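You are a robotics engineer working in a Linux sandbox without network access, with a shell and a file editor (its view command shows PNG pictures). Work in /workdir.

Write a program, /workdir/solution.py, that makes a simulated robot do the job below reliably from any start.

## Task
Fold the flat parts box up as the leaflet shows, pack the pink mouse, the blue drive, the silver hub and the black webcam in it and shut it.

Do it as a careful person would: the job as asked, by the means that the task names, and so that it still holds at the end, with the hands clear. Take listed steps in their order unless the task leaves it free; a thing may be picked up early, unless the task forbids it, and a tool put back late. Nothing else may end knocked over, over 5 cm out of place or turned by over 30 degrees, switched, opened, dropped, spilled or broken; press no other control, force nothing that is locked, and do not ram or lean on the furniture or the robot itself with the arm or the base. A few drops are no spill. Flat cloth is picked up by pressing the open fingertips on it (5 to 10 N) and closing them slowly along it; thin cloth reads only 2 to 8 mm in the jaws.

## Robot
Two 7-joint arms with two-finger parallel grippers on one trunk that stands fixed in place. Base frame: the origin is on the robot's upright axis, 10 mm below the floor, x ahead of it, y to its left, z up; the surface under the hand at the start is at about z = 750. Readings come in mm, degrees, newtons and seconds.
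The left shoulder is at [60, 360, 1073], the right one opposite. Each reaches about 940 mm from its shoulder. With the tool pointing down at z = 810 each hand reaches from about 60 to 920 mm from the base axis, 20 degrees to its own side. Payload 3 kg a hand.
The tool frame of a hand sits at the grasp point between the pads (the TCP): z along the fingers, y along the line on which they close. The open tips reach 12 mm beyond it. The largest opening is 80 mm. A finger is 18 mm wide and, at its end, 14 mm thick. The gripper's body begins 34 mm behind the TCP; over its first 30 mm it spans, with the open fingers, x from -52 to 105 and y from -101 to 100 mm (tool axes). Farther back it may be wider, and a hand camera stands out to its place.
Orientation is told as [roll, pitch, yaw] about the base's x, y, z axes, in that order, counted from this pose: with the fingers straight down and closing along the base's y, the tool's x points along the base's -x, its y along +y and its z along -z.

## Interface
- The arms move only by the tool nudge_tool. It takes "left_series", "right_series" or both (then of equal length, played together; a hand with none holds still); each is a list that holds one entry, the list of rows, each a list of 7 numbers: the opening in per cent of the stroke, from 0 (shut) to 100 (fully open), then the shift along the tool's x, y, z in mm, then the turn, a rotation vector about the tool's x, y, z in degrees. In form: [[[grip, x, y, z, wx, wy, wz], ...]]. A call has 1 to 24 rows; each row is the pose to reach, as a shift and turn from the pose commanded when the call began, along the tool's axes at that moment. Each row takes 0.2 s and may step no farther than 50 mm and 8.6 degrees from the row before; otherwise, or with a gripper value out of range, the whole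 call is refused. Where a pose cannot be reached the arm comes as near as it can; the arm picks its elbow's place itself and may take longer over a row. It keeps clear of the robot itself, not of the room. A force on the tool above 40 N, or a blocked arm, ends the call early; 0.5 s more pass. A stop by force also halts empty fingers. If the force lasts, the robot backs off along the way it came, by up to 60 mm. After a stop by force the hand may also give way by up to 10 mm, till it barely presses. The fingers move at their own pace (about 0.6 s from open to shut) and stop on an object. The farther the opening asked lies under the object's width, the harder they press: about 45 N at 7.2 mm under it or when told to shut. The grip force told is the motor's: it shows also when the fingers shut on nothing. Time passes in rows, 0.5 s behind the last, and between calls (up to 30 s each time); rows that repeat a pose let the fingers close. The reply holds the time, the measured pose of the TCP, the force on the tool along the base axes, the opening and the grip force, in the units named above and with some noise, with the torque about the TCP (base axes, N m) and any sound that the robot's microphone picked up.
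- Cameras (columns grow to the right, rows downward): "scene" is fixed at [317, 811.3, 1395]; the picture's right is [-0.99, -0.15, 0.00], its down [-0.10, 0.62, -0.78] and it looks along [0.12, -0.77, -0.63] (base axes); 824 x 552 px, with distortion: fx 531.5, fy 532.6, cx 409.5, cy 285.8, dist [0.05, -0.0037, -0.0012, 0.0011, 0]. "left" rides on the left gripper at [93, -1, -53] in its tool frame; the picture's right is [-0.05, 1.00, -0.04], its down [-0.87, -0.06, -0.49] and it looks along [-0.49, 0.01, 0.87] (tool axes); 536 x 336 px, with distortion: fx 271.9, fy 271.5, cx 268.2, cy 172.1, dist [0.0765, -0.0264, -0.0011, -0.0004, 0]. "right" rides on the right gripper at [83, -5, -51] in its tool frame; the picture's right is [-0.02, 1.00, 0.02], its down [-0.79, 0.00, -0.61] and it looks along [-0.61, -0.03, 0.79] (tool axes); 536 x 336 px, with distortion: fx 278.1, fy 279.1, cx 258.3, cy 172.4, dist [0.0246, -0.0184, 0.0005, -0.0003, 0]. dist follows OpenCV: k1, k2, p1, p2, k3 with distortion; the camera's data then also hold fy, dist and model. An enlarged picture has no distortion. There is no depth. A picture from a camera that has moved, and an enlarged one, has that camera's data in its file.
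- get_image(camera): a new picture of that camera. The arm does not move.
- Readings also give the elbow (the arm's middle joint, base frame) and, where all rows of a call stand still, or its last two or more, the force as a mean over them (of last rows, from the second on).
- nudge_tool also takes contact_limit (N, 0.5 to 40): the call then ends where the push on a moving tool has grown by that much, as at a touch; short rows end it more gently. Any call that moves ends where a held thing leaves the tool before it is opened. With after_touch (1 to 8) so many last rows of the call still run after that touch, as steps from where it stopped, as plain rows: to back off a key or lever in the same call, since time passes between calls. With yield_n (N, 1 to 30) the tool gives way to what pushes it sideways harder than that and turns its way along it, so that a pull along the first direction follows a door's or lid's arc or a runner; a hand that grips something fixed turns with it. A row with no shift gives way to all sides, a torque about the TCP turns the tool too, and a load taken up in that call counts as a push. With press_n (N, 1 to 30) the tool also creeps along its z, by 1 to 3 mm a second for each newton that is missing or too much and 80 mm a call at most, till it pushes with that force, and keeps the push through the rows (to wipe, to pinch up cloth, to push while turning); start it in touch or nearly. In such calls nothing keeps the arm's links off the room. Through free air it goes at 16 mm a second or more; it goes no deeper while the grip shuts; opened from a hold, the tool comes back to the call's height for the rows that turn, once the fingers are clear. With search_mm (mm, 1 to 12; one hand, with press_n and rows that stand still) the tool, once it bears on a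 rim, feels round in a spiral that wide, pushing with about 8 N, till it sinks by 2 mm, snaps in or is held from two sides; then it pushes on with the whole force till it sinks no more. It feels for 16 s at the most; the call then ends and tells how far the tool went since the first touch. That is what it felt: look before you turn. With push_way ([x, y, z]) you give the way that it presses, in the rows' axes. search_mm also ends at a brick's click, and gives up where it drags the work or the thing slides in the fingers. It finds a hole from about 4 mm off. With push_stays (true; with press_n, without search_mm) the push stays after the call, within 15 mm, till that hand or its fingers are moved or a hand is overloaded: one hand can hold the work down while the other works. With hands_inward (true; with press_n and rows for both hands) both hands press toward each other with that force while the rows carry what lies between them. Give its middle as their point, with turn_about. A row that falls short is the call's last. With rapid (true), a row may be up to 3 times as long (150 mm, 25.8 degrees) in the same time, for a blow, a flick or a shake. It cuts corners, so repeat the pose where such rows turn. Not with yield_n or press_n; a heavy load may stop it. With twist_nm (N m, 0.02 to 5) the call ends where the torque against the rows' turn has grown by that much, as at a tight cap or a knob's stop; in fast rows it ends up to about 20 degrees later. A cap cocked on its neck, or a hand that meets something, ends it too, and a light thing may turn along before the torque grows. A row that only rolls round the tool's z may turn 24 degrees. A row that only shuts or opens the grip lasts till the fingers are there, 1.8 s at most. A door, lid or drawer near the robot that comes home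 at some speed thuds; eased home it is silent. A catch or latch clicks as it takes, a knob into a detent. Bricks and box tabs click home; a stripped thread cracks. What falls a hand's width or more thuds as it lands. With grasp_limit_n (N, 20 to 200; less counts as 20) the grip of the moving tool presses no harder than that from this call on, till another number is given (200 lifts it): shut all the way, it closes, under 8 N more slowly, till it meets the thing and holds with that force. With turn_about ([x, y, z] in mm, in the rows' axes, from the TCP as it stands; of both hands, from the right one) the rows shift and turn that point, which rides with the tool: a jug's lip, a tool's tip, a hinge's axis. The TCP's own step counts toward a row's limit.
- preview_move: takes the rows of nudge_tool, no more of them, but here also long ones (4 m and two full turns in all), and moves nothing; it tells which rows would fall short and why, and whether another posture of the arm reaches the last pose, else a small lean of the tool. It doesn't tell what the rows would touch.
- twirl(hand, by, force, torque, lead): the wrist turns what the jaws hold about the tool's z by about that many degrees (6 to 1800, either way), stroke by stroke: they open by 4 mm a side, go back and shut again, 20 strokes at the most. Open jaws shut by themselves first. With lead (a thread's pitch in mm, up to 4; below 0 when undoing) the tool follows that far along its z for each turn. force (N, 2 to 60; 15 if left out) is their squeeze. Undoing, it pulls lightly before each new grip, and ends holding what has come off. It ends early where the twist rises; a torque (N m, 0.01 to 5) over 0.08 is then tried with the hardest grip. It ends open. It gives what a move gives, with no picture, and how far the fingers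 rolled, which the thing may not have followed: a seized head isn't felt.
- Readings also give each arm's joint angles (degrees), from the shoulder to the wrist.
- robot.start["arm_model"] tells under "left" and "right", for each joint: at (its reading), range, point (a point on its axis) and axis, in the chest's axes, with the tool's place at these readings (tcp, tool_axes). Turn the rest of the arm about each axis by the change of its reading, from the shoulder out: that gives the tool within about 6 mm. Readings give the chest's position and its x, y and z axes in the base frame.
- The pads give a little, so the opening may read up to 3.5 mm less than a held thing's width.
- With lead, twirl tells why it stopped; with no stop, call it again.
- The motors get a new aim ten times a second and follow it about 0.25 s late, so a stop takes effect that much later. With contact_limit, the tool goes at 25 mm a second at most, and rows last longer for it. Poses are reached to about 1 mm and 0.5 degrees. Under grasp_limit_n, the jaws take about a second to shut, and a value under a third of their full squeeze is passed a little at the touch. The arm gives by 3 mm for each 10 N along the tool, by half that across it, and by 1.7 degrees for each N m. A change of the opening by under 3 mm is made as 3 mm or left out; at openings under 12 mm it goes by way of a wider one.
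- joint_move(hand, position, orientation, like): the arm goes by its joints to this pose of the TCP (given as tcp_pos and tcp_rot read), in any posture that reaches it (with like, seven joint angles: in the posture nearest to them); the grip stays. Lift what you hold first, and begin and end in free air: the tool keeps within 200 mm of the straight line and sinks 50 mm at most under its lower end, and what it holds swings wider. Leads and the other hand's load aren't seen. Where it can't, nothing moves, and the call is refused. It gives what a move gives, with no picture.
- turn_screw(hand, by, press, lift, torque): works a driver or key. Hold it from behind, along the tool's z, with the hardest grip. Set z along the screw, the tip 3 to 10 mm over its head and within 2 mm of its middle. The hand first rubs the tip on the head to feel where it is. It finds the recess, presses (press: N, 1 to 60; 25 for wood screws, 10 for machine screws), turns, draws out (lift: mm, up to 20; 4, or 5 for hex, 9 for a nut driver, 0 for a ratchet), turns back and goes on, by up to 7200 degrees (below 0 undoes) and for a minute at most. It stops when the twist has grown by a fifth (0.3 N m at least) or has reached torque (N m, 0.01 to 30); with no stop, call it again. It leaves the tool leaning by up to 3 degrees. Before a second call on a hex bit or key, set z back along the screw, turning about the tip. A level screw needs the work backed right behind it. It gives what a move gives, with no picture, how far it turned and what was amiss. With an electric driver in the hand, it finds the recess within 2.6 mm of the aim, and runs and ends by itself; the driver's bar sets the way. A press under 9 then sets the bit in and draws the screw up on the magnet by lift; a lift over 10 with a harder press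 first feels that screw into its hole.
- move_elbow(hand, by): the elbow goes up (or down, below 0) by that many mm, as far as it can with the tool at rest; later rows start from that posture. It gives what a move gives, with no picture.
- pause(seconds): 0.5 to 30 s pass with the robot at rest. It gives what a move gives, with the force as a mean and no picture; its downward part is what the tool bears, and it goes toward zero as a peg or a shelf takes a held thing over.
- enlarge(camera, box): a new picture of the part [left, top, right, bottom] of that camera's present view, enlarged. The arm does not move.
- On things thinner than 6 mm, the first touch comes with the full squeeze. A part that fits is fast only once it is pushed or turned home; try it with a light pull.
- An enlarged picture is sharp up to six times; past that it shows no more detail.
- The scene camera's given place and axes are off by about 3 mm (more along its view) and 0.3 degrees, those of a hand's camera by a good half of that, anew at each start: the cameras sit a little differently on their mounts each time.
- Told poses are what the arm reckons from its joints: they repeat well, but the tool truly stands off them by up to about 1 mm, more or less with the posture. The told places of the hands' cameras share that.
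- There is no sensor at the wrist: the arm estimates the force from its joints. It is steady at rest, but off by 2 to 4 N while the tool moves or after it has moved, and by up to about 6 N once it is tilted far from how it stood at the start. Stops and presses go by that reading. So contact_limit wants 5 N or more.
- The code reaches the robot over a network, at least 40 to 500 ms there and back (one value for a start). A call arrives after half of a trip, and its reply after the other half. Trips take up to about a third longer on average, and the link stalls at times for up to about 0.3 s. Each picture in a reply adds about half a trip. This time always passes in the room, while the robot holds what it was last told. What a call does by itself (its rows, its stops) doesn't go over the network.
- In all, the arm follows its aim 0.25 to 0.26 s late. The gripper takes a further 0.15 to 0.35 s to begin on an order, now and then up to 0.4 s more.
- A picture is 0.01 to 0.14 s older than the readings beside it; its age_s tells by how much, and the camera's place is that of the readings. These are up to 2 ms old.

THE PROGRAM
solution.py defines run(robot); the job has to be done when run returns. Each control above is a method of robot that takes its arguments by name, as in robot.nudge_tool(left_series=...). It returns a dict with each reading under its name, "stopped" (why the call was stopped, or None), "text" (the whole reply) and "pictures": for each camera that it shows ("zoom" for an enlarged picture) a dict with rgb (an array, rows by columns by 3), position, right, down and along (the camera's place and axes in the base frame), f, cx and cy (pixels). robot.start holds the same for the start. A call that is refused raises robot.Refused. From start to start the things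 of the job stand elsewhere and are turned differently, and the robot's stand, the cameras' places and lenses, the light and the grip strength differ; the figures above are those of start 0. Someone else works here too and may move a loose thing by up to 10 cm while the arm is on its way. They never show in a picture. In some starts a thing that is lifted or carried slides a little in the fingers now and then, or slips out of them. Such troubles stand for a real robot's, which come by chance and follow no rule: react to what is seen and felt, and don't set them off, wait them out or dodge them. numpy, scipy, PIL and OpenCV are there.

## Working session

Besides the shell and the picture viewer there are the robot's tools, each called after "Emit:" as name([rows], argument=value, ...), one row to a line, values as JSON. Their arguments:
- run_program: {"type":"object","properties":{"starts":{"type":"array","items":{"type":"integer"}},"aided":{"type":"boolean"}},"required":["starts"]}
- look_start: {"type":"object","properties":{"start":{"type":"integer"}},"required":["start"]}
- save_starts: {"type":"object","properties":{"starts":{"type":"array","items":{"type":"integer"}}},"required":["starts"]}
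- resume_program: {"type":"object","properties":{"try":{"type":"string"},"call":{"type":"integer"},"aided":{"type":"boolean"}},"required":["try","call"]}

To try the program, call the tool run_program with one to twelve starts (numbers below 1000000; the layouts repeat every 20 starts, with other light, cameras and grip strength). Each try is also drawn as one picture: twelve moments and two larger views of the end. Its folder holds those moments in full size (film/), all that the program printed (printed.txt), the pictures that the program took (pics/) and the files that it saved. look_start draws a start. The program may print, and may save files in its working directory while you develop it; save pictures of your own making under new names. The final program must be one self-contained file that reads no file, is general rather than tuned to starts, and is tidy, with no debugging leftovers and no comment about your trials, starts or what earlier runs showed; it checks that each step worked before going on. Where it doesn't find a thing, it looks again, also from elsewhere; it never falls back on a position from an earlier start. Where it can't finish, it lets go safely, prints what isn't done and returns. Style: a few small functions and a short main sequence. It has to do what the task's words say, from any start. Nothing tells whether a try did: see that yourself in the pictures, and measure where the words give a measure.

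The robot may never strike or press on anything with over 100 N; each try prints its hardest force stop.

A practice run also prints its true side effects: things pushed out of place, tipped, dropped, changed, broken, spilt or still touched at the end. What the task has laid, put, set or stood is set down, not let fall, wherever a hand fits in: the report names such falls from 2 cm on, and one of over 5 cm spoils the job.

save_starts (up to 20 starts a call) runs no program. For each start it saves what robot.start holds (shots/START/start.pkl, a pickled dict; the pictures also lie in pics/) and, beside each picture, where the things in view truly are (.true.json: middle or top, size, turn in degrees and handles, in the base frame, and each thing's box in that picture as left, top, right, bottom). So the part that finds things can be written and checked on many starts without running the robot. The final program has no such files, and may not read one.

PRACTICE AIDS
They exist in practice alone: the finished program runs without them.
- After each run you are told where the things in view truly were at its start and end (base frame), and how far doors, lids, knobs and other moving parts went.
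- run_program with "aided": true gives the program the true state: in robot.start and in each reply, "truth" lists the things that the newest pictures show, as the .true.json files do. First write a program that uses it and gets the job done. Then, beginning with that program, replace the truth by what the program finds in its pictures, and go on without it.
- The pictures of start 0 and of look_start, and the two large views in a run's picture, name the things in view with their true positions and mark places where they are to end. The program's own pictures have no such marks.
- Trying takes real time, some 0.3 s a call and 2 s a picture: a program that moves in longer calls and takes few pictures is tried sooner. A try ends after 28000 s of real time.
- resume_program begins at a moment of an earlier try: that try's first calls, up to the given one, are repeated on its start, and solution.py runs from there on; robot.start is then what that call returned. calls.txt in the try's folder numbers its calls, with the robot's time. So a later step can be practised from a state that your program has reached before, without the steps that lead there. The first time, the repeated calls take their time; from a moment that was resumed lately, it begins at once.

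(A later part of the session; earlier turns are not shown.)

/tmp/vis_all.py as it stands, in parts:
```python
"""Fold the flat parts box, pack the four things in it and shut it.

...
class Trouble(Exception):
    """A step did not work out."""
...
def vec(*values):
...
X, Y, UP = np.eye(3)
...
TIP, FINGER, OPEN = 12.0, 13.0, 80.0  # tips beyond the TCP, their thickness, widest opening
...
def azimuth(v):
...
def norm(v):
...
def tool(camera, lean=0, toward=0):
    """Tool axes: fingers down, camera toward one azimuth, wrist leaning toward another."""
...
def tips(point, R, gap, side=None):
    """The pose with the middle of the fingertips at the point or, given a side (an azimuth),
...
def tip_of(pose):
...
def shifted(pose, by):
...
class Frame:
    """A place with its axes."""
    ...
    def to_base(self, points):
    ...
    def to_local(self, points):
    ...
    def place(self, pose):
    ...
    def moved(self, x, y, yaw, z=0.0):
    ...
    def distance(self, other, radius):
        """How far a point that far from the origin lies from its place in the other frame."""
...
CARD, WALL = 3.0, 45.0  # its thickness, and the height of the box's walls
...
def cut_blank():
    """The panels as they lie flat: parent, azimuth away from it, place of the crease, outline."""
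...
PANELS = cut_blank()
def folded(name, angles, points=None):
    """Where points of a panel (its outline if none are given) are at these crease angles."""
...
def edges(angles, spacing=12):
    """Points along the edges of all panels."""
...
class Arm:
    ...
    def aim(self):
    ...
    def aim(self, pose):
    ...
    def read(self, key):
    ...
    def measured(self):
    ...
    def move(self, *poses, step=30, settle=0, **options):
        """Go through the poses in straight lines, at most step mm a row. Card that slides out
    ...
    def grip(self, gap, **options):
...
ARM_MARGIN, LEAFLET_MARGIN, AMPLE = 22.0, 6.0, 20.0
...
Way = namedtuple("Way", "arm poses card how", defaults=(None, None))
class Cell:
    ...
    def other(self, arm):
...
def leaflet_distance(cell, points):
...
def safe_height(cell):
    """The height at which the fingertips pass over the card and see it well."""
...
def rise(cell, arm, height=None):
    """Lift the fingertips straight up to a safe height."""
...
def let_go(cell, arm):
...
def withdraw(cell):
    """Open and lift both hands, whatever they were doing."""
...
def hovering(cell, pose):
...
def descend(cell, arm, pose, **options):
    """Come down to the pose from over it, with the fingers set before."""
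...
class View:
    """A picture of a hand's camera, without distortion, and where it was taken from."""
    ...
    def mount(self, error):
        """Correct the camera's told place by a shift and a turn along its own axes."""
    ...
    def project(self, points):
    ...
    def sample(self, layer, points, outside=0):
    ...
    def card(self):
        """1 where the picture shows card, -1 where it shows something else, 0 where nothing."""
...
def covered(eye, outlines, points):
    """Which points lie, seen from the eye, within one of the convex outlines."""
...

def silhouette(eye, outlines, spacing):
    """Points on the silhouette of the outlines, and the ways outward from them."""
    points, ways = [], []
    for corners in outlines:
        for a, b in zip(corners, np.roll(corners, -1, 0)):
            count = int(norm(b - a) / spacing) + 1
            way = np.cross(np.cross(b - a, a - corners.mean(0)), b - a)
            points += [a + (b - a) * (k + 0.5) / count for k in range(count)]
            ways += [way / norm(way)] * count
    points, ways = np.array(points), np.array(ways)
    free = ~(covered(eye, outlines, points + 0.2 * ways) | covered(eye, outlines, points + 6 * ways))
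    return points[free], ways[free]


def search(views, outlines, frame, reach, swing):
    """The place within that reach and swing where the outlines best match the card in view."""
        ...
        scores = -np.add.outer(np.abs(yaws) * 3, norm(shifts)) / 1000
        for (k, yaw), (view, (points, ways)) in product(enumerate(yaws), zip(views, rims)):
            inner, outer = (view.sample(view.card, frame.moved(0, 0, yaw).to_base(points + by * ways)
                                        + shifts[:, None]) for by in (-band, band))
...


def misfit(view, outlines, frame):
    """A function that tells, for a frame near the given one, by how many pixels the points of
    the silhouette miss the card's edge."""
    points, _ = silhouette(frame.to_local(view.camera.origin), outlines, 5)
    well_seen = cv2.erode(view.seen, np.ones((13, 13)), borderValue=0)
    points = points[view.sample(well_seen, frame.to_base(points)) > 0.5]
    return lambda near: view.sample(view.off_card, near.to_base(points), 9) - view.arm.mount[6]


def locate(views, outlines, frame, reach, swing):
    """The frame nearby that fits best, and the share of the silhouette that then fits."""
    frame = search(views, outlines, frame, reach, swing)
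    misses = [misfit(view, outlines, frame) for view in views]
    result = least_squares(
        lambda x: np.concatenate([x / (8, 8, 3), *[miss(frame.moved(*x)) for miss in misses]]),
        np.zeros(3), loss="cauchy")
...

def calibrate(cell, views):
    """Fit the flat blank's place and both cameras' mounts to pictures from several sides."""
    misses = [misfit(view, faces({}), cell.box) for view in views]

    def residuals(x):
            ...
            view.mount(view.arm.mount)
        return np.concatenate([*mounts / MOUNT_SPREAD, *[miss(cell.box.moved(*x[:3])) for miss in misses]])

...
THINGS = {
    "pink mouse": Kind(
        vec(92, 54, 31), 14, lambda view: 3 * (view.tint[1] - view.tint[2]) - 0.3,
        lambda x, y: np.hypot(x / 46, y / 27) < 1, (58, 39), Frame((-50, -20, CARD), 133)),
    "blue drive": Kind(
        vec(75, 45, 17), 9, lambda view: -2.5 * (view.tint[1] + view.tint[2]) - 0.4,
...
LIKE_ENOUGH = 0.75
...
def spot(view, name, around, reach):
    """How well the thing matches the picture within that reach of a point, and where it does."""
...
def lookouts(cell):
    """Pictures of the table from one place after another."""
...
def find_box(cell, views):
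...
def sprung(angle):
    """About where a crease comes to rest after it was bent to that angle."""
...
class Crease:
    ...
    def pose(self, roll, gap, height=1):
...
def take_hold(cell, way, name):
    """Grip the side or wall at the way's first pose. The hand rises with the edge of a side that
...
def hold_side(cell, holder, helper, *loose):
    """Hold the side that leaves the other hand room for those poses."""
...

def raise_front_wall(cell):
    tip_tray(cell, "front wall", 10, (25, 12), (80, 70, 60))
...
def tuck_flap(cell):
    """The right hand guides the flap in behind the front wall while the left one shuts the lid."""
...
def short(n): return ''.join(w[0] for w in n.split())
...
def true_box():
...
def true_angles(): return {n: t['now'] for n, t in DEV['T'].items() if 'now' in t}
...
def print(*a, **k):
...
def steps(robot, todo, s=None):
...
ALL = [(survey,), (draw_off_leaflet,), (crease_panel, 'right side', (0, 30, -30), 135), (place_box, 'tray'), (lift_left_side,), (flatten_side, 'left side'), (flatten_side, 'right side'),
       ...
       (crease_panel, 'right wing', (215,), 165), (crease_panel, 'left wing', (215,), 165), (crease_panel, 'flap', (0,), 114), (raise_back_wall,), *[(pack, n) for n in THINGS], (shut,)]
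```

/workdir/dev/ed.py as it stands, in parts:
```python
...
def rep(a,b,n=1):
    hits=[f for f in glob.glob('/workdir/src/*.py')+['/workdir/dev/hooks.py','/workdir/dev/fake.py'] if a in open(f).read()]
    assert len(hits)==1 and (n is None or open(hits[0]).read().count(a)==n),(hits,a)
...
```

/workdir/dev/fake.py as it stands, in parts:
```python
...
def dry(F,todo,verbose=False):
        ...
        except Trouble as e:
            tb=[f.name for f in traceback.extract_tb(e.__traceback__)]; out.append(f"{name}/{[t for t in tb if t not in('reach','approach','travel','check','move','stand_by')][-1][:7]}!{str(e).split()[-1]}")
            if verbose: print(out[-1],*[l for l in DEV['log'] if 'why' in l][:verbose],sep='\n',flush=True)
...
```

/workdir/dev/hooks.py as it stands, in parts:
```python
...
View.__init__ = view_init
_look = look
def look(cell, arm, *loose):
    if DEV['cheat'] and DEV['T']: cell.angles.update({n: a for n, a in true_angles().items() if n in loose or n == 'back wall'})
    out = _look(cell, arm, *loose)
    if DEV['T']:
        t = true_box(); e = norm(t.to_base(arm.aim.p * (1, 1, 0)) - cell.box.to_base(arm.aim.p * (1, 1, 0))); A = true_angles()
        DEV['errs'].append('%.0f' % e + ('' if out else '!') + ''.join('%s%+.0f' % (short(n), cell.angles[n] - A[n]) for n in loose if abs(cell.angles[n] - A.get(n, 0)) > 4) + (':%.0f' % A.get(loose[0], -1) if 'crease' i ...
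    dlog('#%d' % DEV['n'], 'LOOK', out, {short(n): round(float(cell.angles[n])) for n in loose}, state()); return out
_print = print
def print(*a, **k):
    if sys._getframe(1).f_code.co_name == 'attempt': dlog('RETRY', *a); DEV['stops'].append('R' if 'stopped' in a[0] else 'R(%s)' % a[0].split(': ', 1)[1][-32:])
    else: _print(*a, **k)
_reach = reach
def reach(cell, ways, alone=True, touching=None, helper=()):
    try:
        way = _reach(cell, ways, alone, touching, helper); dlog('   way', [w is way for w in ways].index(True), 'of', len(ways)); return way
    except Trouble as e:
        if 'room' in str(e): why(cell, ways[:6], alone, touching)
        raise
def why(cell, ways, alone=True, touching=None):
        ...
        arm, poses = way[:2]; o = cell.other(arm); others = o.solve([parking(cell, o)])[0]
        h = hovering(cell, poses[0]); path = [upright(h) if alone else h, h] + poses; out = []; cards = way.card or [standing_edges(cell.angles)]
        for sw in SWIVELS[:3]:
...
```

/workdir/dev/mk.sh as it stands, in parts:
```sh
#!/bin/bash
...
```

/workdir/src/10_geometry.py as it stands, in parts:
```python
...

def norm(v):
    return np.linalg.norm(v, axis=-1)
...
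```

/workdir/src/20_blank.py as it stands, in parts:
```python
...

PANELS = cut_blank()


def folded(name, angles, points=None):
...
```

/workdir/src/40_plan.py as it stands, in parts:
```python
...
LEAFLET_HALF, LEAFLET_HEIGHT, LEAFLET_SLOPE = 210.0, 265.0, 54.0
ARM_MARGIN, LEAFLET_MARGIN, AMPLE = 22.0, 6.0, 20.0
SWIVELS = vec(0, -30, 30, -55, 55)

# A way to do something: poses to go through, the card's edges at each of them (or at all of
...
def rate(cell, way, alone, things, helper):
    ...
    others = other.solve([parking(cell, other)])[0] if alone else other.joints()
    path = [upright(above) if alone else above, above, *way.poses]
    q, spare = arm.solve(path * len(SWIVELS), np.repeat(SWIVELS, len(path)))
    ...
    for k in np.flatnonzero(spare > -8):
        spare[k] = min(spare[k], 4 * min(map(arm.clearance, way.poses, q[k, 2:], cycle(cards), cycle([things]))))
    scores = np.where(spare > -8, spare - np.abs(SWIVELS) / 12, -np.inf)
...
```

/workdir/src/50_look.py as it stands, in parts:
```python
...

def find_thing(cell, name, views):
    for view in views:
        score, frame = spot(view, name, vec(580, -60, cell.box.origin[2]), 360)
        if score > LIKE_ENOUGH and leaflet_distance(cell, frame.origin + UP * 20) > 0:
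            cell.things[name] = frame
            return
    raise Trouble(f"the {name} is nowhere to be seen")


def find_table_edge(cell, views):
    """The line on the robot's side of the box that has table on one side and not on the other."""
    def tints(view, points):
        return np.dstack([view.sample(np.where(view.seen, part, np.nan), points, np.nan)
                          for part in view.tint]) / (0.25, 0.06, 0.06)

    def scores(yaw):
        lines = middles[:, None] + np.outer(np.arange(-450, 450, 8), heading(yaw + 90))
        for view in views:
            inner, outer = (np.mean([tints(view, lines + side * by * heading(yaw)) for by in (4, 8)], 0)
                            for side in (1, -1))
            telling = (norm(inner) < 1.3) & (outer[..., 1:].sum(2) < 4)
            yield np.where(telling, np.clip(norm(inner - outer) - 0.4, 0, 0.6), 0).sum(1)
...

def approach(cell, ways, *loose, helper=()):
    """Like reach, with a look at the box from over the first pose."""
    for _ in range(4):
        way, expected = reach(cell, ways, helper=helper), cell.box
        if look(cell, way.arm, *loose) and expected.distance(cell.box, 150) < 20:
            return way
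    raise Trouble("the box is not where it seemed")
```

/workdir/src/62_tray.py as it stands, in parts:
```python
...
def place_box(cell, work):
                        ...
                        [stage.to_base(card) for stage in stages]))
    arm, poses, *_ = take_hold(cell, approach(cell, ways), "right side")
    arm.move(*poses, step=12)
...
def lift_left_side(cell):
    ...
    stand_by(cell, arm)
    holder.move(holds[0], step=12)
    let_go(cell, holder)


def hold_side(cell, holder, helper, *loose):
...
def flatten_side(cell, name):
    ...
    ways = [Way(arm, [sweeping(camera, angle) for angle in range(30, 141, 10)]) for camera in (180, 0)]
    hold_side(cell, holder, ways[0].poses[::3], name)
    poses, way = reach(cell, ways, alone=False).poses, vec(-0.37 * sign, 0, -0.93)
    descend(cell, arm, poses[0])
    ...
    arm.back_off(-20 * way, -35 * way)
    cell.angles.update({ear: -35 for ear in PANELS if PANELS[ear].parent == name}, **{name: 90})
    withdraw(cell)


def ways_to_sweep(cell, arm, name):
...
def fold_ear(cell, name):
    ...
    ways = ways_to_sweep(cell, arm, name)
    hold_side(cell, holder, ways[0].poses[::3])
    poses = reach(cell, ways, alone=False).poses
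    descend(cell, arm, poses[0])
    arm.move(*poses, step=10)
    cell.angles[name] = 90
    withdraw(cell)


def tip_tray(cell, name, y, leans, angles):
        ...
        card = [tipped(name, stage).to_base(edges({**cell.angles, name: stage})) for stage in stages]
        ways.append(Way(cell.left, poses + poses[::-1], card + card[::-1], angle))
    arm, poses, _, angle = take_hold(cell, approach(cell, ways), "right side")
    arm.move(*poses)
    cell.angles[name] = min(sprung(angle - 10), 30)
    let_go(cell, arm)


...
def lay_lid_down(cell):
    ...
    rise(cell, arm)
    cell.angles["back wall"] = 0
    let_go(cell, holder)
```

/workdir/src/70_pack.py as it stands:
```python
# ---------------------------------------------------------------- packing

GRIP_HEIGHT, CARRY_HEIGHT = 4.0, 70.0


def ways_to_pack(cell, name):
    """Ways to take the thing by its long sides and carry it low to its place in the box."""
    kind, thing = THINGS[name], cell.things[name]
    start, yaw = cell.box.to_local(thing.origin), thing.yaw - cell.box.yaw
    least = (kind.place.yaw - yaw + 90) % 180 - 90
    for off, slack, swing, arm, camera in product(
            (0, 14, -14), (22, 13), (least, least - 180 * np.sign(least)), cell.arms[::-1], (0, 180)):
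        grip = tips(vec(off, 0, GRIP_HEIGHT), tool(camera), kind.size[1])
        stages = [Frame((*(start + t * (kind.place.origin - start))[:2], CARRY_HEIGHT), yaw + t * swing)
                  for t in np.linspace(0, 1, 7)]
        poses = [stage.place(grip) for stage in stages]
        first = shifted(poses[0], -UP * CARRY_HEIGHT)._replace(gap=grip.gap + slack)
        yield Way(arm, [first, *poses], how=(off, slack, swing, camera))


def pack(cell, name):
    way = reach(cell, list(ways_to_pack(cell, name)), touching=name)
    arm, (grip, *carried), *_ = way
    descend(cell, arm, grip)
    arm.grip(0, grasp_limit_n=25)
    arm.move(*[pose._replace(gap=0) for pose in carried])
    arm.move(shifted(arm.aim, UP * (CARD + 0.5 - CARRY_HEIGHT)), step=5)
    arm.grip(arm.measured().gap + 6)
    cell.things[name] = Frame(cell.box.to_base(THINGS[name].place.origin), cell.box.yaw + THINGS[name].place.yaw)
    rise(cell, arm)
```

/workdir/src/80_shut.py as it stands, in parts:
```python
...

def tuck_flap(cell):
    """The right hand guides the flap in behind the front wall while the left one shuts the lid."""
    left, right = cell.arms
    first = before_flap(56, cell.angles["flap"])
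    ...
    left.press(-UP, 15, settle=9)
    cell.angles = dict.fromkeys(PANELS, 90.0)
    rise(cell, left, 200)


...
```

View /workdir/pics/m.png

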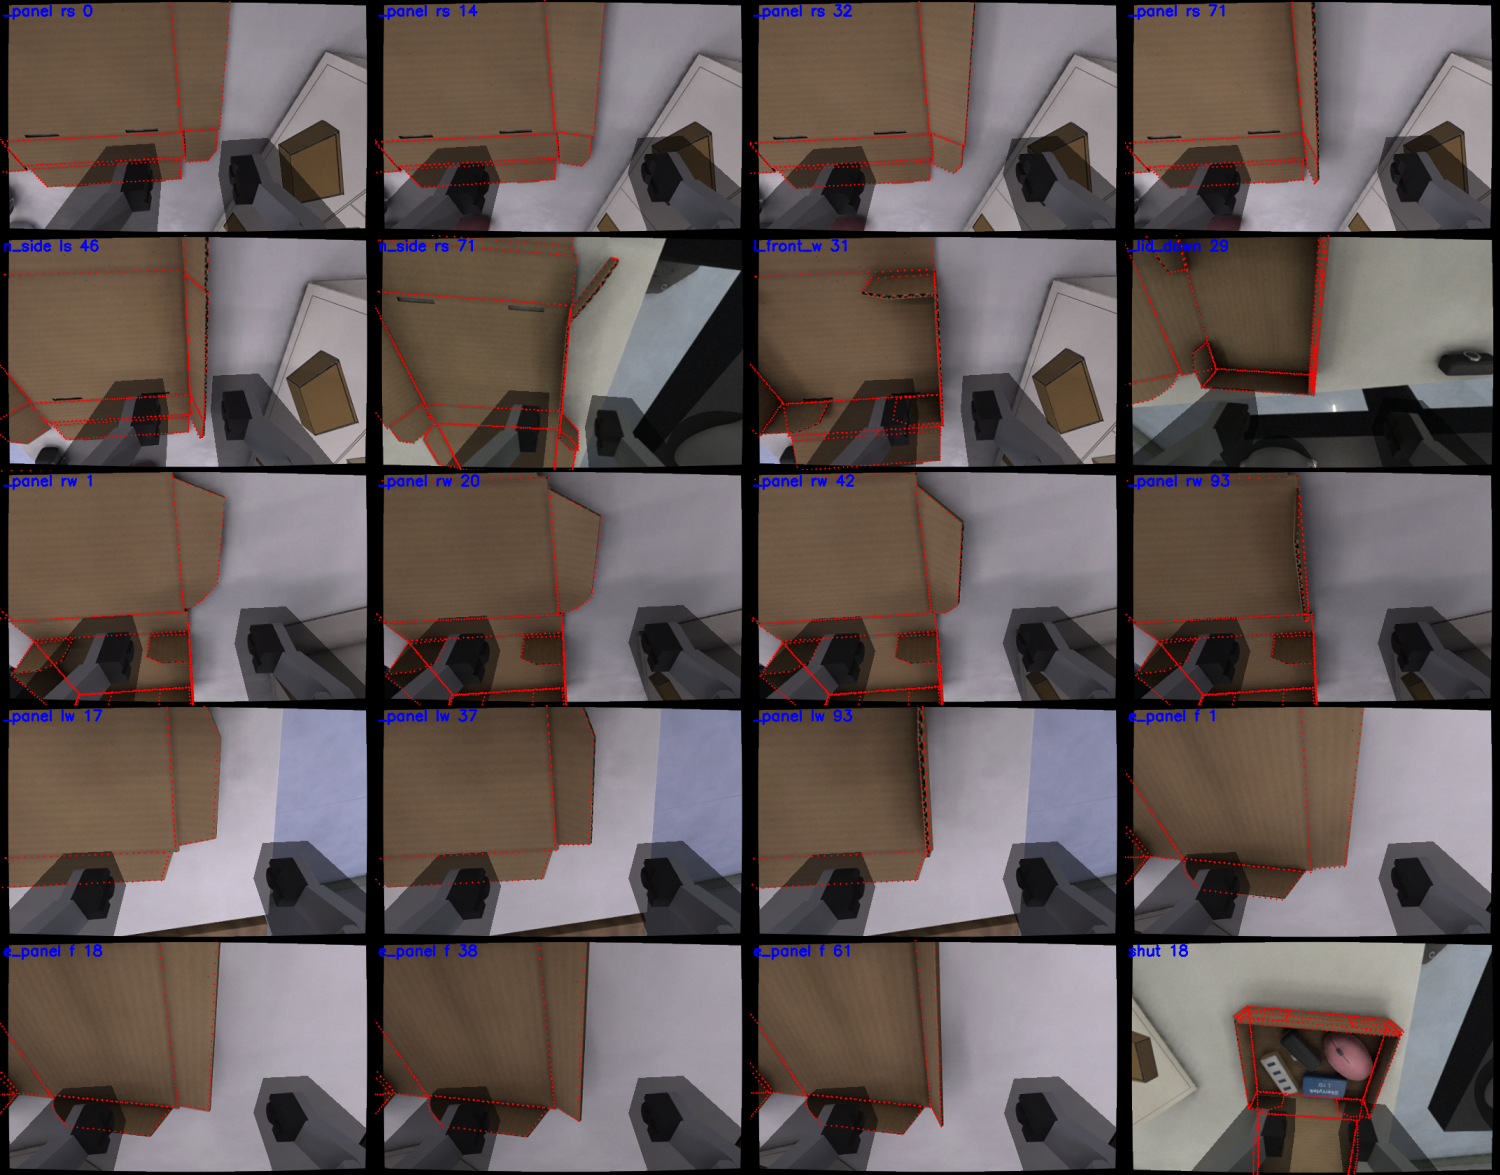

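```bash
cd /workdir && export OMP_NUM_THREADS=1 && cp -r src old/src_100 && python3 - <<'E'
import sys; sys.path.insert(0,'dev')
from ed import *
redef('faces','''
def faces(angles):
    """The outlines of both faces of all panels."""
    both = [folded(name, angles, [(*corner, z) for z in (0, CARD) for corner in panel.outline])
            for name, panel in PANELS.items()]
    return [face for corners in both for face in np.split(corners, 2)]
''')
redef('silhouette','''
def silhouette(eye, outlines, spacing):
    """Points on the silhouette of the outlines, as mixtures of their corners, and the ways
    outward from them."""
    corners, mixtures, ways = np.vstack(outlines), [], []
    for own in np.split(np.eye(len(corners)), np.cumsum(list(map(len, outlines[:-1])))):
        for a, b in zip(own, np.roll(own, -1, 0)):
            edge, spoke = (b - a) @ corners, (a - own.mean(0)) @ corners
            way, count = spoke - edge * (spoke @ edge) / (edge @ edge), int(norm(edge) / spacing) + 1
            mixtures += [a + (b - a) * (k + 0.5) / count for k in range(count)]
            ways += [way / norm(way)] * count
    points, ways = mixtures @ corners, np.array(ways)
    free = ~(covered(eye, outlines, points + 0.2 * ways) | covered(eye, outlines, points + 6 * ways))
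    return np.array(mixtures)[free], ways[free]
''')
rep('''        for (k, yaw), (view, (points, ways)) in product(enumerate(yaws), zip(views, rims)):
            inner,''','''        for (k, yaw), (view, (mixtures, ways)) in product(enumerate(yaws), zip(views, rims)):
            points = mixtures @ np.vstack(outlines)
            inner,''')
redef('misfit','''
def misfit(view, outlines, frame):
    """A function that tells, for outlines and a frame near the given ones, by how many pixels
    the points of the silhouette miss the card's edge."""
    def points(shape, place):
        return mixtures @ place.to_base(np.vstack(shape))

    mixtures, _ = silhouette(frame.to_local(view.camera.origin), outlines, 5)
    well_seen = cv2.erode(view.seen, np.ones((13, 13)), borderValue=0)
    mixtures = mixtures[view.sample(well_seen, points(outlines, frame)) > 0.5]
    return lambda *near: view.sample(view.off_card, points(*near), 9) - view.arm.mount[6]
''')
rep("*[miss(frame.moved(*x)) for miss in misses]]),","*[miss(outlines, frame.moved(*x)) for miss in misses]]),")
rep("    misses = [misfit(view, faces({}), cell.box) for view in views]","    blank = faces({})\n    misses = [misfit(view, blank, cell.box) for view in views]")
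rep("miss(cell.box.moved(*x[:3]))","miss(blank, cell.box.moved(*x[:3]))")
rep('''def calibrate(cell, views):''','''def coverage(view, outlines, frame):
    """The pixels of card, less the other pixels, within the outlines."""
    within = np.zeros_like(view.seen)
    for corners in outlines:
        cv2.fillConvexPoly(within, np.int32(8 * view.project(frame.to_base(corners))), 1, shift=3)
    return view.card[within > 0].sum()


def gauge(views, frame, angles, name, candidates):
    """Of these angles for a crease, the one that the pictures speak for."""
    def merit(angle):
        outlines = faces({**angles, name: angle})
        return sum(coverage(view, outlines, frame) for view in views) - 3 * abs(angle - angles[name])

    return max([angles[name], *candidates], key=merit)


def refine(views, frame, angles, names):
    """The box's frame and those crease angles fitted finely, and the share that then fits."""
    def changed(x):
        return {**angles, **{name: angles[name] + by for name, by in zip(names, x[3:])}}

    def residuals(x):
        outlines = faces(changed(x))
        return np.concatenate([x / spread, *[miss(outlines, frame.moved(*x[:3])) for miss in misses]])

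    misses, spread = [misfit(view, faces(angles), frame) for view in views], [8, 8, 3] + [3] * len(names)
    result = least_squares(residuals, np.zeros(len(spread)), loss="cauchy", ftol=1e-3, max_nfev=25)
    return frame.moved(*result.x[:3]), changed(result.x), np.mean(np.abs(result.fun) < 2)


def match_box(views, frame, angles, loose):
    """Fit the box to the views from a place and crease angles that are about right, except for
    those of the loose panels."""
    angles, creased = dict(angles), [name for name in PANELS if angles[name] or name in loose]
    for name in loose:
        angles[name] = gauge(views, frame, angles, name, range(-45 if "ear" in name else 0, 106, 4))
    frame, _ = locate(views, faces(angles), frame, 24, 8)
    for name in creased:
        angles[name] = gauge(views, frame, angles, name, angles[name] + vec(-14, -8, -3, 3, 8, 14))
    return refine(views, *refine(views, frame, angles, creased)[:2], creased)


def calibrate(cell, views):''')
E
cat > /tmp/a.py <<'E'
exec(open('/workdir/dev/vis.py').read())
rng=np.random.default_rng(0); t0=time.time(); n=0
for pat in sys.argv[1:]:
  for r,d in data(pat):
    if d['tag'][0]=='look':
        cell,v=view_of(d); A=true_angles(); loose=d['tag'][2] or (); arm=v.arm
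        for k in loose: cell.angles[k]+=rng.uniform(-10,25)
        f,a,s=match_box([v],cell.box,cell.angles,loose); t=true_box(); n+=1
        e=norm(t.to_base(arm.aim.p*(1,1,0))-f.to_base(arm.aim.p*(1,1,0)))
        print(r,d['tag'][1][-8:],'e%.1f s%.2f'%(e,s),*['%s%.0f%+.0f'%(short(k),A[k],a[k]-A[k]) for k in A if abs(a[k]-A[k])>5 or k in loose],end=' | ')
print((time.time()-t0)/n)
E
python3 /tmp/a.py 098_start9 '10*' > /tmp/o1 & python3 /tmp/a.py 098_start4 > /tmp/o2; wait; cat /tmp/o1 /tmp/o2 | sed 's/098\/. //g'
```

```text
panel rs e1.3 s0.99 rs0-0 | panel rs e0.5 s0.99 rs14-1 | panel rs e1.1 s1.00 rs32+0 | panel rs e1.5 s0.98 rs71+1 | ce_box t e1.8 s0.99 | _left_si e1.4 s0.99 | _side ls e1.8 s0.98 ls46+2 | _side rs e0.4 s0.99 rs71+1 | _ear lfe e0.7 s0.98 | _ear rfe e2.5 s0.96 | _ear lbe e1.6 s0.92 | _ear rbe e1.1 s0.81 | e_front_ e7.7 s0.85 rs85+10 | _front_w e1.8 s0.99 fw31+1 | s_front_ e0.8 s0.99 wt79+11 iw100-10 | ce_box l e1.4 s0.98 | e_back_w e1.1 s1.00 wt89-13 | lid_down e5.8 s0.96 fw89+13 bw29+1 lbe86-6 | panel rw e1.2 s1.00 rw1+2 | panel rw e0.4 s1.00 ls90+8 rw20+1 | panel rw e1.7 s1.00 ls90+14 rw42+1 | panel rw e1.0 s0.95 rw93-3 | panel lw e2.4 s1.00 lw1-1 | panel lw e2.2 s1.00 lw1-1 | panel lw e2.3 s1.00 lw1-1 | panel lw e1.8 s1.00 lw1-1 | 100/9 panel lw e2.6 s1.00 lw1-1 | 100/9 panel lw e3.0 s1.00 lw17-0 | 100/9 panel lw e2.2 s1.00 lw37+1 | 100/9 panel lw e10.0 s1.00 lw93+8 | 100/9 _panel f e2.2 s1.00 f1+0 | 100/9 _panel f e3.0 s1.00 f18-0 | 100/9 _panel f e2.4 s1.00 f38+0 | 100/9 _panel f e1.3 s0.98 f61+1 | 100/9 e_back_w e4.0 s1.00 fw89+5 wt88-12 | 100/9 shut e1.4 s0.99 bw18+12 l-1+3 f61+25 | 0.40353696213828194
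panel rs e0.6 s0.99 rs0-4 | panel rs e0.5 s1.00 rs15-1 | panel rs e1.1 s0.98 rs31+2 | panel rs e1.2 s0.98 rs66+2 | ce_box t e1.2 s0.99 | _left_si e0.4 s0.99 | _side ls e1.1 s0.98 ls46+1 | _side rs e0.7 s0.98 rs66+6 | _ear lfe e0.6 s0.97 lbe-35-7 | _ear rfe e2.2 s0.88 lfe89+9 | _ear lbe e7.3 s0.69 ls81+11 | _ear rbe e1.7 s0.93 | e_front_ e0.9 s0.92 | _front_w e2.1 s0.97 fw30+1 rs90+8 | s_front_ e1.2 s1.00 wt79+11 iw100-10 | ce_box l e1.1 s0.97 rs90+7 | e_back_w e3.5 s0.99 rs90+7 | lid_down e5.6 s0.98 bw28+0 fw89+13 | panel rw e2.1 s0.98 rw1+3 | panel rw e1.9 s0.98 rw20+2 | panel rw e1.8 s0.98 rw31+3 | panel rw e3.0 s0.96 rw90+10 | panel lw e2.0 s1.00 lw1-2 | panel lw e1.4 s1.00 lw20-0 | panel lw e2.4 s1.00 lw43+1 | panel lw e1.1 s0.99 lw91+4 rw90+13 | 0.3496597088300265
```

```bash
cd /workdir && export OMP_NUM_THREADS=1 && cat > /tmp/b.py <<'E'
exec(open('/workdir/dev/vis.py').read())
items=[]
for pat,tags in (('098_start9',('fold_ear rbe','raise_front_')),('098_start4',('fold_ear lbe',))):
  for r,d in data(pat):
    if d['tag'][0]=='look' and d['tag'][1] in tags:
        cell,v=view_of(d); A=true_angles()
        f,a,s=match_box([v],cell.box,cell.angles,())
        print({short(k):(round(A[k]),round(a[k]),k in d['fresh']) for k in A if abs(A[k])>2}, d['T']['flat parts box']['tilt'])
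        items+=[(v,true_box().to_base(edges(A,6)),'true'),(v,f.to_base(edges(a,6)),'fit')]
show(items,2)
E
python3 /tmp/b.py
```

```text
{'rs': (90, 91, True), 'rfe': (87, 90, True), 'rbe': (-40, -41, True), 'ls': (90, 92, True), 'lbe': (87, 90, True), 'lfe': (90, 90, True)} 0
{'rs': (85, 95, True), 'rfe': (86, 90, True), 'rbe': (92, 90, True), 'ls': (90, 93, True), 'lbe': (87, 90, True), 'lfe': (90, 90, True)} 0
{'ls': (81, 93, True), 'lbe': (-35, -37, True), 'lfe': (88, 90, True), 'rs': (90, 88, True), 'rbe': (-37, -38, True), 'rfe': (87, 90, True)} 0
```

View /workdir/pics/m.png

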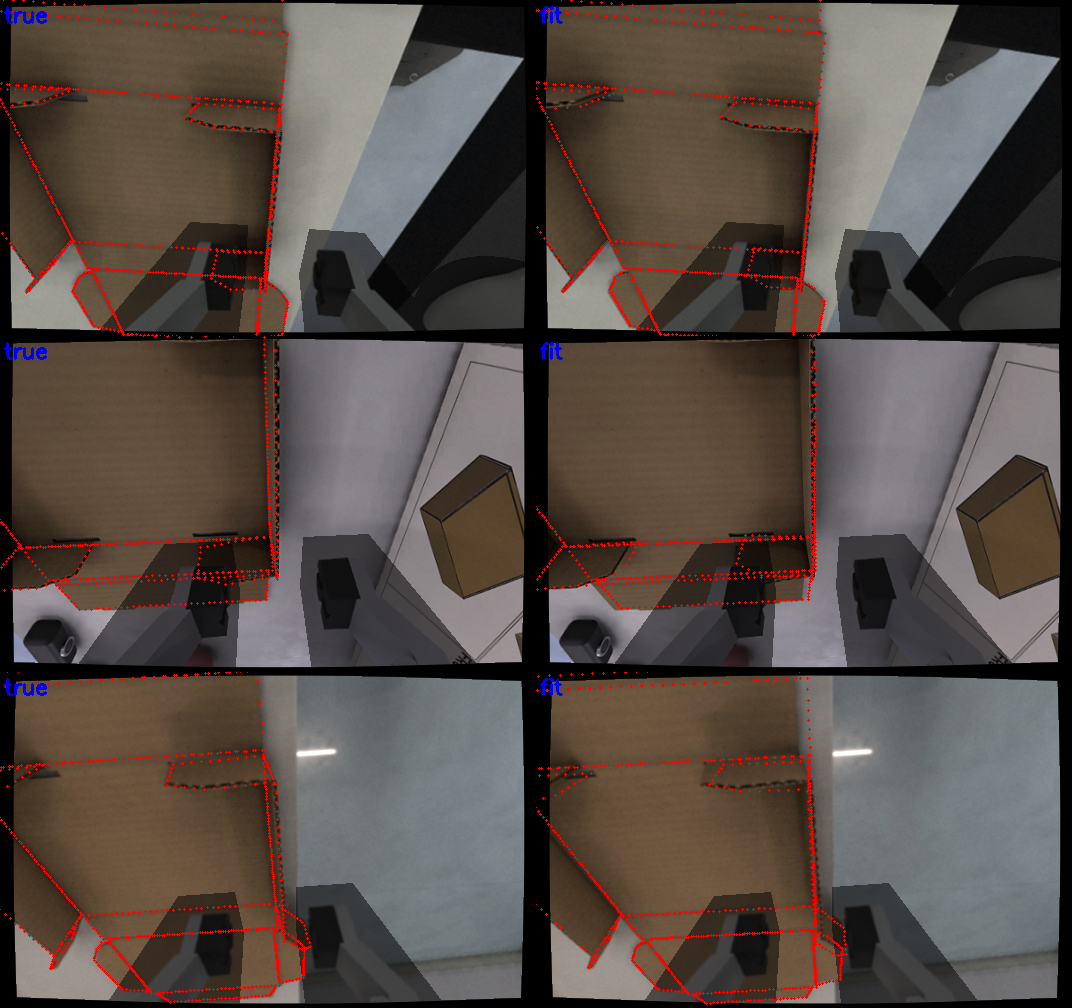

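```bash
cd /workdir && export OMP_NUM_THREADS=1 && python3 - <<'E'
import sys; sys.path.insert(0,'dev')
from ed import *
rep('''PANELS = cut_blank()
''','''PANELS = cut_blank()
COVER = ("back wall", "lid", "left wing", "right wing", "flap")  # still free once the tray is locked
''')
redef('match_box','''
def match_box(views, frame, angles, loose):
    """Fit the box to the views from a place and crease angles that are about right, except for
    those of the loose panels."""
    def fit_from(place, guess):
        for name in free:
            guess[name] = gauge(views, place, guess, name, guess[name] + vec(-14, -8, -3, 3, 8, 14))
        return refine(views, *refine(views, place, guess, free)[:2], free)

    free = [name for name in (COVER if angles["inner wall"] else PANELS) if angles[name] or name in loose]
    for name in loose:
        every = range(-45 if "ear" in name else 0, 106, 4)
        angles = {**angles, name: gauge(views, frame, angles, name, every)}
    places = frame, search(views, faces(angles), frame, 24, 8)
    return max((fit_from(place, dict(angles)) for place in places), key=lambda fit: fit[2])
''')
redef('upright','''
def upright(pose, height=0):
    """The pose with the fingers straight down over the same point, at least that high."""
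    x, y, z = tip_of(pose)
    return tips(vec(x, y, max(z, height)), tool(azimuth(pose.R[:, 0])), pose.gap)
''')
rep("path = [upright(above) if alone else above, above, *way.poses]","path = [upright(above, VIEW_HEIGHT), upright(above)] * alone + [above, *way.poses]")
rep("map(arm.clearance, way.poses, q[k, 2:], cycle(cards), cycle([things]))))","map(arm.clearance, way.poses, q[k, -len(way.poses):],\n                                             cycle(cards), cycle([things]))))")
rep("ARM_MARGIN, LEAFLET_MARGIN, AMPLE = 22.0, 6.0, 20.0\n","ARM_MARGIN, LEAFLET_MARGIN, AMPLE = 22.0, 6.0, 20.0\nVIEW_HEIGHT = 230.0\n")
redef('look','''
def views_over(cell, way):
    """Pictures from high over the way's first pose, where the hand is, and from nearer to it."""
    high = View(way.arm)
    way.arm.move(upright(hovering(cell, way.poses[0])), settle=1)
    return [View(way.arm), high]


def look(cell, views, *loose):
    """Find the box again in the views, with its crease angles; failing that, from elsewhere.
    Tells whether it is about where it was expected."""
    expected = cell.box
    frame, angles, share = match_box(views, expected, cell.angles, loose)
    if share < 0.55:
        find_box(cell, lookouts(cell))
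        return False
    cell.box, cell.angles = frame, angles
    return expected.distance(frame, 150) < 20
''')
redef('approach','''
def approach(cell, ways, *loose, helper=()):
    """Like reach, with a look at the box from over the first pose."""
    for _ in range(4):
        way = reach(cell, ways, helper=helper)
        if look(cell, views_over(cell, way), *loose):
            return way
    raise Trouble("the box is not where it seemed")


def confirm(cell, arm, name, least):
    """See that the panel stays folded by at least that angle."""
    panel = PANELS[name]
    middle = folded(name, cell.angles).mean(0) * (1, 1, 0) + UP * safe_height(cell)
    ways = [Way(hand, [tips(middle, tool(panel.outward + by), OPEN)])
            for hand, by in product((arm, cell.other(arm)), (90, -90))]
    approach(cell, ways, name)
    if cell.angles[name] < least:
        raise Trouble(f"the {name} springs back")
''')
rep('''    holder.move(holds[0], step=12)
    let_go(cell, holder)
''','''    holder.move(holds[0], step=12)
    let_go(cell, holder)
    confirm(cell, holder, "left side", 32)
''')
rep('''**{name: 90})
    withdraw(cell)
''','''**{name: 90})
    withdraw(cell)
    confirm(cell, cell.left, name, 78)
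''')
rep('''    cell.angles[name] = 90
    withdraw(cell)
''','''    cell.angles[name] = 90
    withdraw(cell)
    confirm(cell, cell.left, name, 60)
''')
rep("    hold_side(cell, holder, ways[0].poses[::3])\n","    hold_side(cell, holder, ways[0].poses[::3], name)\n")
rep('''    cell.angles[name] = min(sprung(angle - 10), 30)
    let_go(cell, arm)
''','''    cell.angles[name] = 30
    let_go(cell, arm)
    confirm(cell, arm, name, 12)
''')
rep("card + card[::-1], angle))","card + card[::-1]))")
rep('''    arm, poses, _, angle = take_hold(cell, approach(cell, ways), "right side")''','''    arm, poses, *_ = take_hold(cell, approach(cell, ways), "right side")''')
rep('''    cell.angles["back wall"] = 0
''','''    cell.angles["back wall"] = 10
''')
rep("""def ways_to_pack(cell, name):""","""def ways_to_pack(cell, name, choices):""")
open('src/70_pack.py','w').write('''# ---------------------------------------------------------------- packing

GRIP_HEIGHT, CARRY_HEIGHT = 4.0, 62.0


def way_to_pack(cell, name, arm, grip, slack, swing):
    """Take the thing with that grip, the fingers that much wider than it, and carry it low to its
    place in the box, turning it by about that angle."""
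    place, thing = THINGS[name].place, cell.things[name]
    start, yaw = cell.box.to_local(thing.origin), thing.yaw - cell.box.yaw
    swing += half_turns_off(place.yaw - yaw - swing)
    stages = [Frame((*(start + t * (place.origin - start))[:2], CARRY_HEIGHT), yaw + t * swing)
              for t in np.linspace(0, 1, 7)]
    first = Frame(start, yaw).place(grip)._replace(gap=min(THINGS[name].size[1] + slack, OPEN))
    return Way(arm, [first, *[stage.place(grip) for stage in stages]], how=(grip, slack, swing))


def approach_thing(cell, name):
    """Take a hand over the thing, and aim anew at what its camera shows from there."""
    for _ in range(4):
        expected = cell.things[name]
        least = half_turns_off(THINGS[name].place.yaw + cell.box.yaw - expected.yaw)
        ways = [way_to_pack(cell, name, arm, tips(vec(off, 0, GRIP_HEIGHT), tool(camera), 0), slack, swing)
                for off, slack, swing, arm, camera in product(
                    (0, 14, -14), (22, 13), (least, least - np.copysign(180, least)), cell.arms[::-1], (0, 180))]
        way = reach(cell, ways, touching=name)
        if track(cell, name, views_over(cell, way)) and expected.distance(cell.things[name], 40) < 12:
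            return way_to_pack(cell, name, way.arm, *way.how)
    raise Trouble(f"the {name} is not where it seemed")


def check_grip(arm, name):
    if not 0.8 < arm.measured().gap / THINGS[name].size[1] < 1.2:
        raise Trouble(f"the {name} is not in the fingers")


def set_down(arm):
    """Lower what the hand holds till it stands, and open a little."""
    with suppress(Trouble):
        arm.move(shifted(arm.aim, UP * (GRIP_HEIGHT + 2 - tip_of(arm.aim)[2])), step=4, contact_limit=8)
    arm.grip(arm.measured().gap + 6)


def misplacement(cell, name):
    """How far the thing is from its place in the box."""
    return norm((cell.box.to_local(cell.things[name].origin) - THINGS[name].place.origin)[:2])


def look_into_box(cell, arm):
    """Find the box and what is in it."""
    ways = [Way(hand, [tips(UP * safe_height(cell), tool(camera), OPEN)])
            for hand, camera in product((arm, cell.other(arm)), (-90, 180, 0))]
    inside = {name: cell.box.to_local(thing.origin) for name, thing in cell.things.items()}
    views = views_over(cell, reach(cell, ways))
    look(cell, views)
    for name, place in inside.items():
        if norm(place) < 120:
            track(cell, name, views)


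def pack(cell, name):
    arm, (grip, *carried), *_ = approach_thing(cell, name)
    descend(cell, arm, grip, contact_limit=10)
    arm.grip(0, grasp_limit_n=25)
    check_grip(arm, name)
    try:
        arm.move(*carried, settle=1)
    finally:
        check_grip(arm, name)
        set_down(arm)
    place = THINGS[name].place
    cell.things[name] = Frame(cell.box.to_base(place.origin), cell.box.yaw + place.yaw)
    look_into_box(cell, arm)
    if misplacement(cell, name) > 14:
        raise Trouble(f"the {name} is not in its place")


''')
rep('''def norm(v):''','''def half_turns_off(angle):
    """The angle, brought between -90 and 90 by half turns."""
    return (angle + 90) % 180 - 90


def norm(v):''')
redef('find_thing','''
def find_thing(cell, name, views):
    for view in views:
        score, frame = spot(view, name, vec(580, 0, cell.box.origin[2]), 420)
        if score > LIKE_ENOUGH and leaflet_distance(cell, frame.origin + UP * 20) > 0:
            cell.things[name] = frame
            return
    raise Trouble(f"the {name} is nowhere to be seen")


def track(cell, name, views):
    """Find the thing again in the views; failing that, from elsewhere. Tells whether they show it."""
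    last = cell.things[name]
    for view in views:
        score, frame = spot(view, name, last.origin, 120)
        if score > LIKE_ENOUGH:
            cell.things[name] = Frame(frame.origin, last.yaw + half_turns_off(frame.yaw - last.yaw))
            return True
    find_thing(cell, name, lookouts(cell))
    return False
''')
rep('''    cell.angles = dict.fromkeys(PANELS, 90.0)
    rise(cell, left, 200)
''','''    rise(cell, left, VIEW_HEIGHT)
    cell.angles = dict.fromkeys(PANELS, 90.0)
''')
rep('''    tuck_flap(cell)
''','''    tuck_flap(cell)
    confirm(cell, cell.left, "lid", 84)
''')
# hooks
import re
s=open('dev/hooks.py').read()
a=s.index('_look = look'); b=s.index('_print = print')
s=s[:a]+'''_look = look
def look(cell, views, *loose):
    for d in DEV['data'][-2:]: d['tag'] = 'look', DEV['step'], loose
    out = _look(cell, views, *loose)
    if DEV['T']:
        at = views[0].arm.aim.p * (1, 1, 0); t = true_box(); e = norm(t.to_base(at) - cell.box.to_base(at)); A = {n: a for n, a in true_angles().items() if n in DEV['fresh'] and n not in ('wall top', 'inner wall')}
        bad = [n for n in A if abs(cell.angles[n] - A[n]) > (5 if n in loose else 9)]
        DEV['errs'].append('%.0f' % e + ('' if out else '!') + ''.join('%s%+.0f' % (short(n), cell.angles[n] - A[n]) for n in bad) + (':%.0f' % A.get(loose[0], -1) if 'crease' in DEV['step'] else ''))
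        if DEV['cheat']: cell.angles.update({n: A[n] for n in bad})
    elif loose or not out: DEV['errs'].append(' '.join('%s%.0f' % (short(n), cell.angles[n]) for n in loose) + ('' if out else '!'))
    dlog('#%d' % DEV['n'], 'LOOK', out, {short(n): round(float(cell.angles[n])) for n in loose}, state()); return out
_track = track
def track(cell, name, views):
    last = cell.things[name]; out = _track(cell, name, views); t = DEV['T'].get(name); f = cell.things[name]
    e = short(name) + ('' if out else '!') + ('>%.0f' % last.distance(f, 0) if last.distance(f, 0) > 6 else '')
    if t and name in DEV['fresh']: e += '(%.0f,%.0f,%.0f)' % (*f.to_local(t['centre'])[:2], half_turns_off(t['yaw'] - f.yaw))
    DEV['errs'].append(e); return out
'''+s[b:]
s=s.replace("path = [upright(h) if alone else h, h] + poses","path = [upright(h, VIEW_HEIGHT) if alone else h, h] + poses")
open('dev/hooks.py','w').write(s)
E
cat dev/fake.py dev/dry.py; python3 -c "
import json;print(json.load(open('/workdir/shots/0/pics/000_right.true.json'))[:3])" 2>&1 | cut -c1-900
```

```text
exec(open('/workdir/dev/vis.py').read())
LAY=pickle.load(open('/workdir/dev/layouts.pkl','rb'))
class Fake:
    class Refused(Exception): pass
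    def __init__(s,n,rows=True):
        s.start=start_of(n); s.r={k:v for k,v in s.start.items() if k not in('pictures','truth')}; s.cell=c=Cell(s); restore(c,LAY[n]); s.rows=rows; s.worst=(99,'')
        DEV['cell']=c; c.reply=s.r
        for a in c.arms: p=parking(c,a); s.put(a,c.box.place(p),a.solve([p])[0][0]); a.sync()
    def put(s,a,pose,q,text=''):
        n=a.name; s.r.update({n+'_tcp_pos':pose.p,n+'_tcp_rot':Rotation.from_matrix(pose.R@TOOL_DOWN).as_euler('xyz',degrees=True),n+'_finger_gap':max(pose.gap,8),n+'_joint angles':q,n+'_grip_force':10,n+'_contact_force':(0,0,10),'stopped':None,'text':text}); return s.r
    def joint_move(s,hand,position,orientation,like):
        a=getattr(s.cell,hand); return s.put(a,Pose(vec(*position),Rotation.from_euler('xyz',orientation,degrees=True).as_matrix()@TOOL_DOWN,a.commanded.gap),vec(*like))
    def nudge_tool(s,left_series=None,right_series=None,**kw):
        a=s.cell.left if left_series else s.cell.right; rows=vec(*(left_series or right_series)[0]); p0,R0,_=s.cell.box.place(a.measured()); q=a.joints()[None]; low,high=a.model['range'].T; Q=[]; bad=''
        for r in rows[::-1][::2][::-1]:
            p,R=p0+R0@r[1:4],R0@turn(r[4:],1)
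            for _ in range(6):
                pts,ax,at,now=a.links(q); e=np.hstack([(p-at)/300,np.cross(now,R[None],axis=1).sum(2)/2])[0]
                if norm(e)<.004: break
                J=np.dstack([np.cross(ax,at-pts)/300,ax])[:,0].T*((q[0]>low)&(q[0]<high)|(_==0)); q=np.clip(q+np.degrees(J.T@np.linalg.solve(J@J.T+1e-3*np.eye(6),e)),low,high)
            if norm(e)>.02: bad='out of reach'
            Q.append(q[0])
        m=room(s.cell,a,vec(*Q),s.cell.other(a).joints()).min()
        if m<s.worst[0]:
            f=sys._getframe(1)
            while f.f_code.co_name in ('move','press','grip','back_off','anchored'): f=f.f_back
            s.worst=(m,f.f_code.co_name)
        return s.put(a,Pose(p,R,r[0]*.8),q[0],bad)
def look(cell,arm,*loose): return True
def attempt(cell,step,*a,tries=1): return step(cell,*a)
def dry(F,todo,verbose=False):
    c=F.cell; out=[]
    for step,*a in todo:
        F.worst=(99,''); DEV['log']=[]; name=short(step.__name__.replace('_',' '))+''.join(':'+short(x) for x in a[:1])
        try: step(c,*a)
        except Trouble as e:
            tb=[f.name for f in traceback.extract_tb(e.__traceback__)]; out.append(f"{name}/{[t for t in tb if t not in('reach','approach','travel','check','move','stand_by')][-1][:7]}!{str(e).split()[-1]}")
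            if verbose: print(out[-1],*[l for l in DEV['log'] if 'why' in l][:verbose],sep='\n',flush=True)
            for arm in c.arms: p=parking(c,arm); F.put(arm,c.box.place(p),arm.solve([p])[0][0]); arm.sync()
            c.angles.update(AFTER.get(name,{}))
        else:
            if F.worst[0]<-8: out.append(f"{name}/{F.worst[1][:7]}{F.worst[0]:.0f}")
    return out
AFTER={'cp:rs':{'right side':70},'lls':{'left side':52},'fs:rs':{'right side':90,'right front ear':-35,'right back ear':-35},'fs:ls':{'left side':90,'left front ear':-35,'left back ear':-35},**{'fe:'+short(n):{n:90} for n in PANELS if 'ear' in n},'rfw':{'front wall':90,'wall top':90,'inner wall':90,'right side':90},'rbw':{'back wall':29},'lld':{'back wall':0},'cp:rw':{'right wing':90},'cp:lw':{'left wing':90},'cp:f':{'flap':60}}
exec(open('/workdir/dev/fake.py').read())
V=int(sys.argv[2]) if len(sys.argv)>2 else 0
def one(n):
    F=Fake(n); c=F.cell; out=[]
    for st in ALL[1:]:
        out+=dry(F,[st],V)
        if st[0] is place_box: out.append('(%.0f %.0f %.0f)'%(*c.box.origin[:2],c.box.yaw))
    return n,out
import multiprocessing as mp
for n,o in mp.get_context('fork').Pool(1 if V else 2).imap(one,eval(sys.argv[1])): print(n,*o,flush=True)
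Traceback (most recent call last):
  File "<string>", line 2, in <module>
    import json;print(json.load(open('/workdir/shots/0/pics/000_right.true.json'))[:3])
                      ~~~~~~~~~~~~~~~~~~~~~~~~~~~~~~~~~~~~~~~~~~~~~~~~~~~~~~~~~~~~^^^^
KeyError: slice(None, 3, None)
```

```bash
cd /workdir && export OMP_NUM_THREADS=1 && python3 - <<'E'
s=open('dev/fake.py').read()
s=s.replace("def look(cell,arm,*loose): return True","def look(cell,views,*loose): return True\ndef View(arm): return None\ndef track(*a): return True\ndef check_grip(*a): pass")
open('dev/fake.py','w').write(s)
E
time python3 dev/dry.py "range(20)"; python3 -c "
import pickle;d=pickle.load(open('/workdir/runs/100_start9/data.pkl','rb'))[0][-1]['T'];print(d['pink mouse'],d['lid'])"
```

```text
0 (458 199 -5) (478 192 -17)
1 (528 150 -3) (535 157 -13)
2 (564 135 -3) (557 148 -13)
3 (527 153 -2) (540 153 -14)
4 (641 217 -12) (621 144 -12)
5 (539 201 -3) (539 148 -15)
6 (541 213 -1) (541 153 -13)
7 (489 163 4) (476 256 -0)
8 (514 149 -4) (514 156 -6)
9 (449 270 7) (429 270 -11)
10 (530 221 -1) (530 154 -13)
11 (527 208 -2) (520 148 -4)
12 (445 311 13) (405 364 -3)
13 (533 202 -2) (513 149 -8)
14 (466 149 4) (433 296 -6)
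15 (556 209 -0) (556 129 -6)
16 (517 207 -2) (510 134 -4)
17 (533 148 -3) (540 148 -15)
18 (455 321 13) (455 254 -7)
19 (516 254 -1) (503 154 -5)
{'name': 'pink mouse', 'centre': [375.0, 295.0, 750.0], 'size': [58.0, 99.0, 32.0], 'yaw': -142.0, 'tilt': 0, 'foot_top_z': [734.0, 767.0]} {'name': 'flat parts box lid', 'centre': [456.0, 501.0, 770.0], 'moves': 'turns', 'axis': [0.99, -0.13, 0.0], 'pivot': [446.0, 429.0, 747.0], 'now': -0.6, 'shut_open': [90.0, 0.0]}
real	3m55.027s
user	7m40.665s
sys	0m1.145s
```

```bash
cd /workdir && dev/mk.sh <<'E'
def run(robot): steps(robot, ALL)
E
```

```text
(no output)
```

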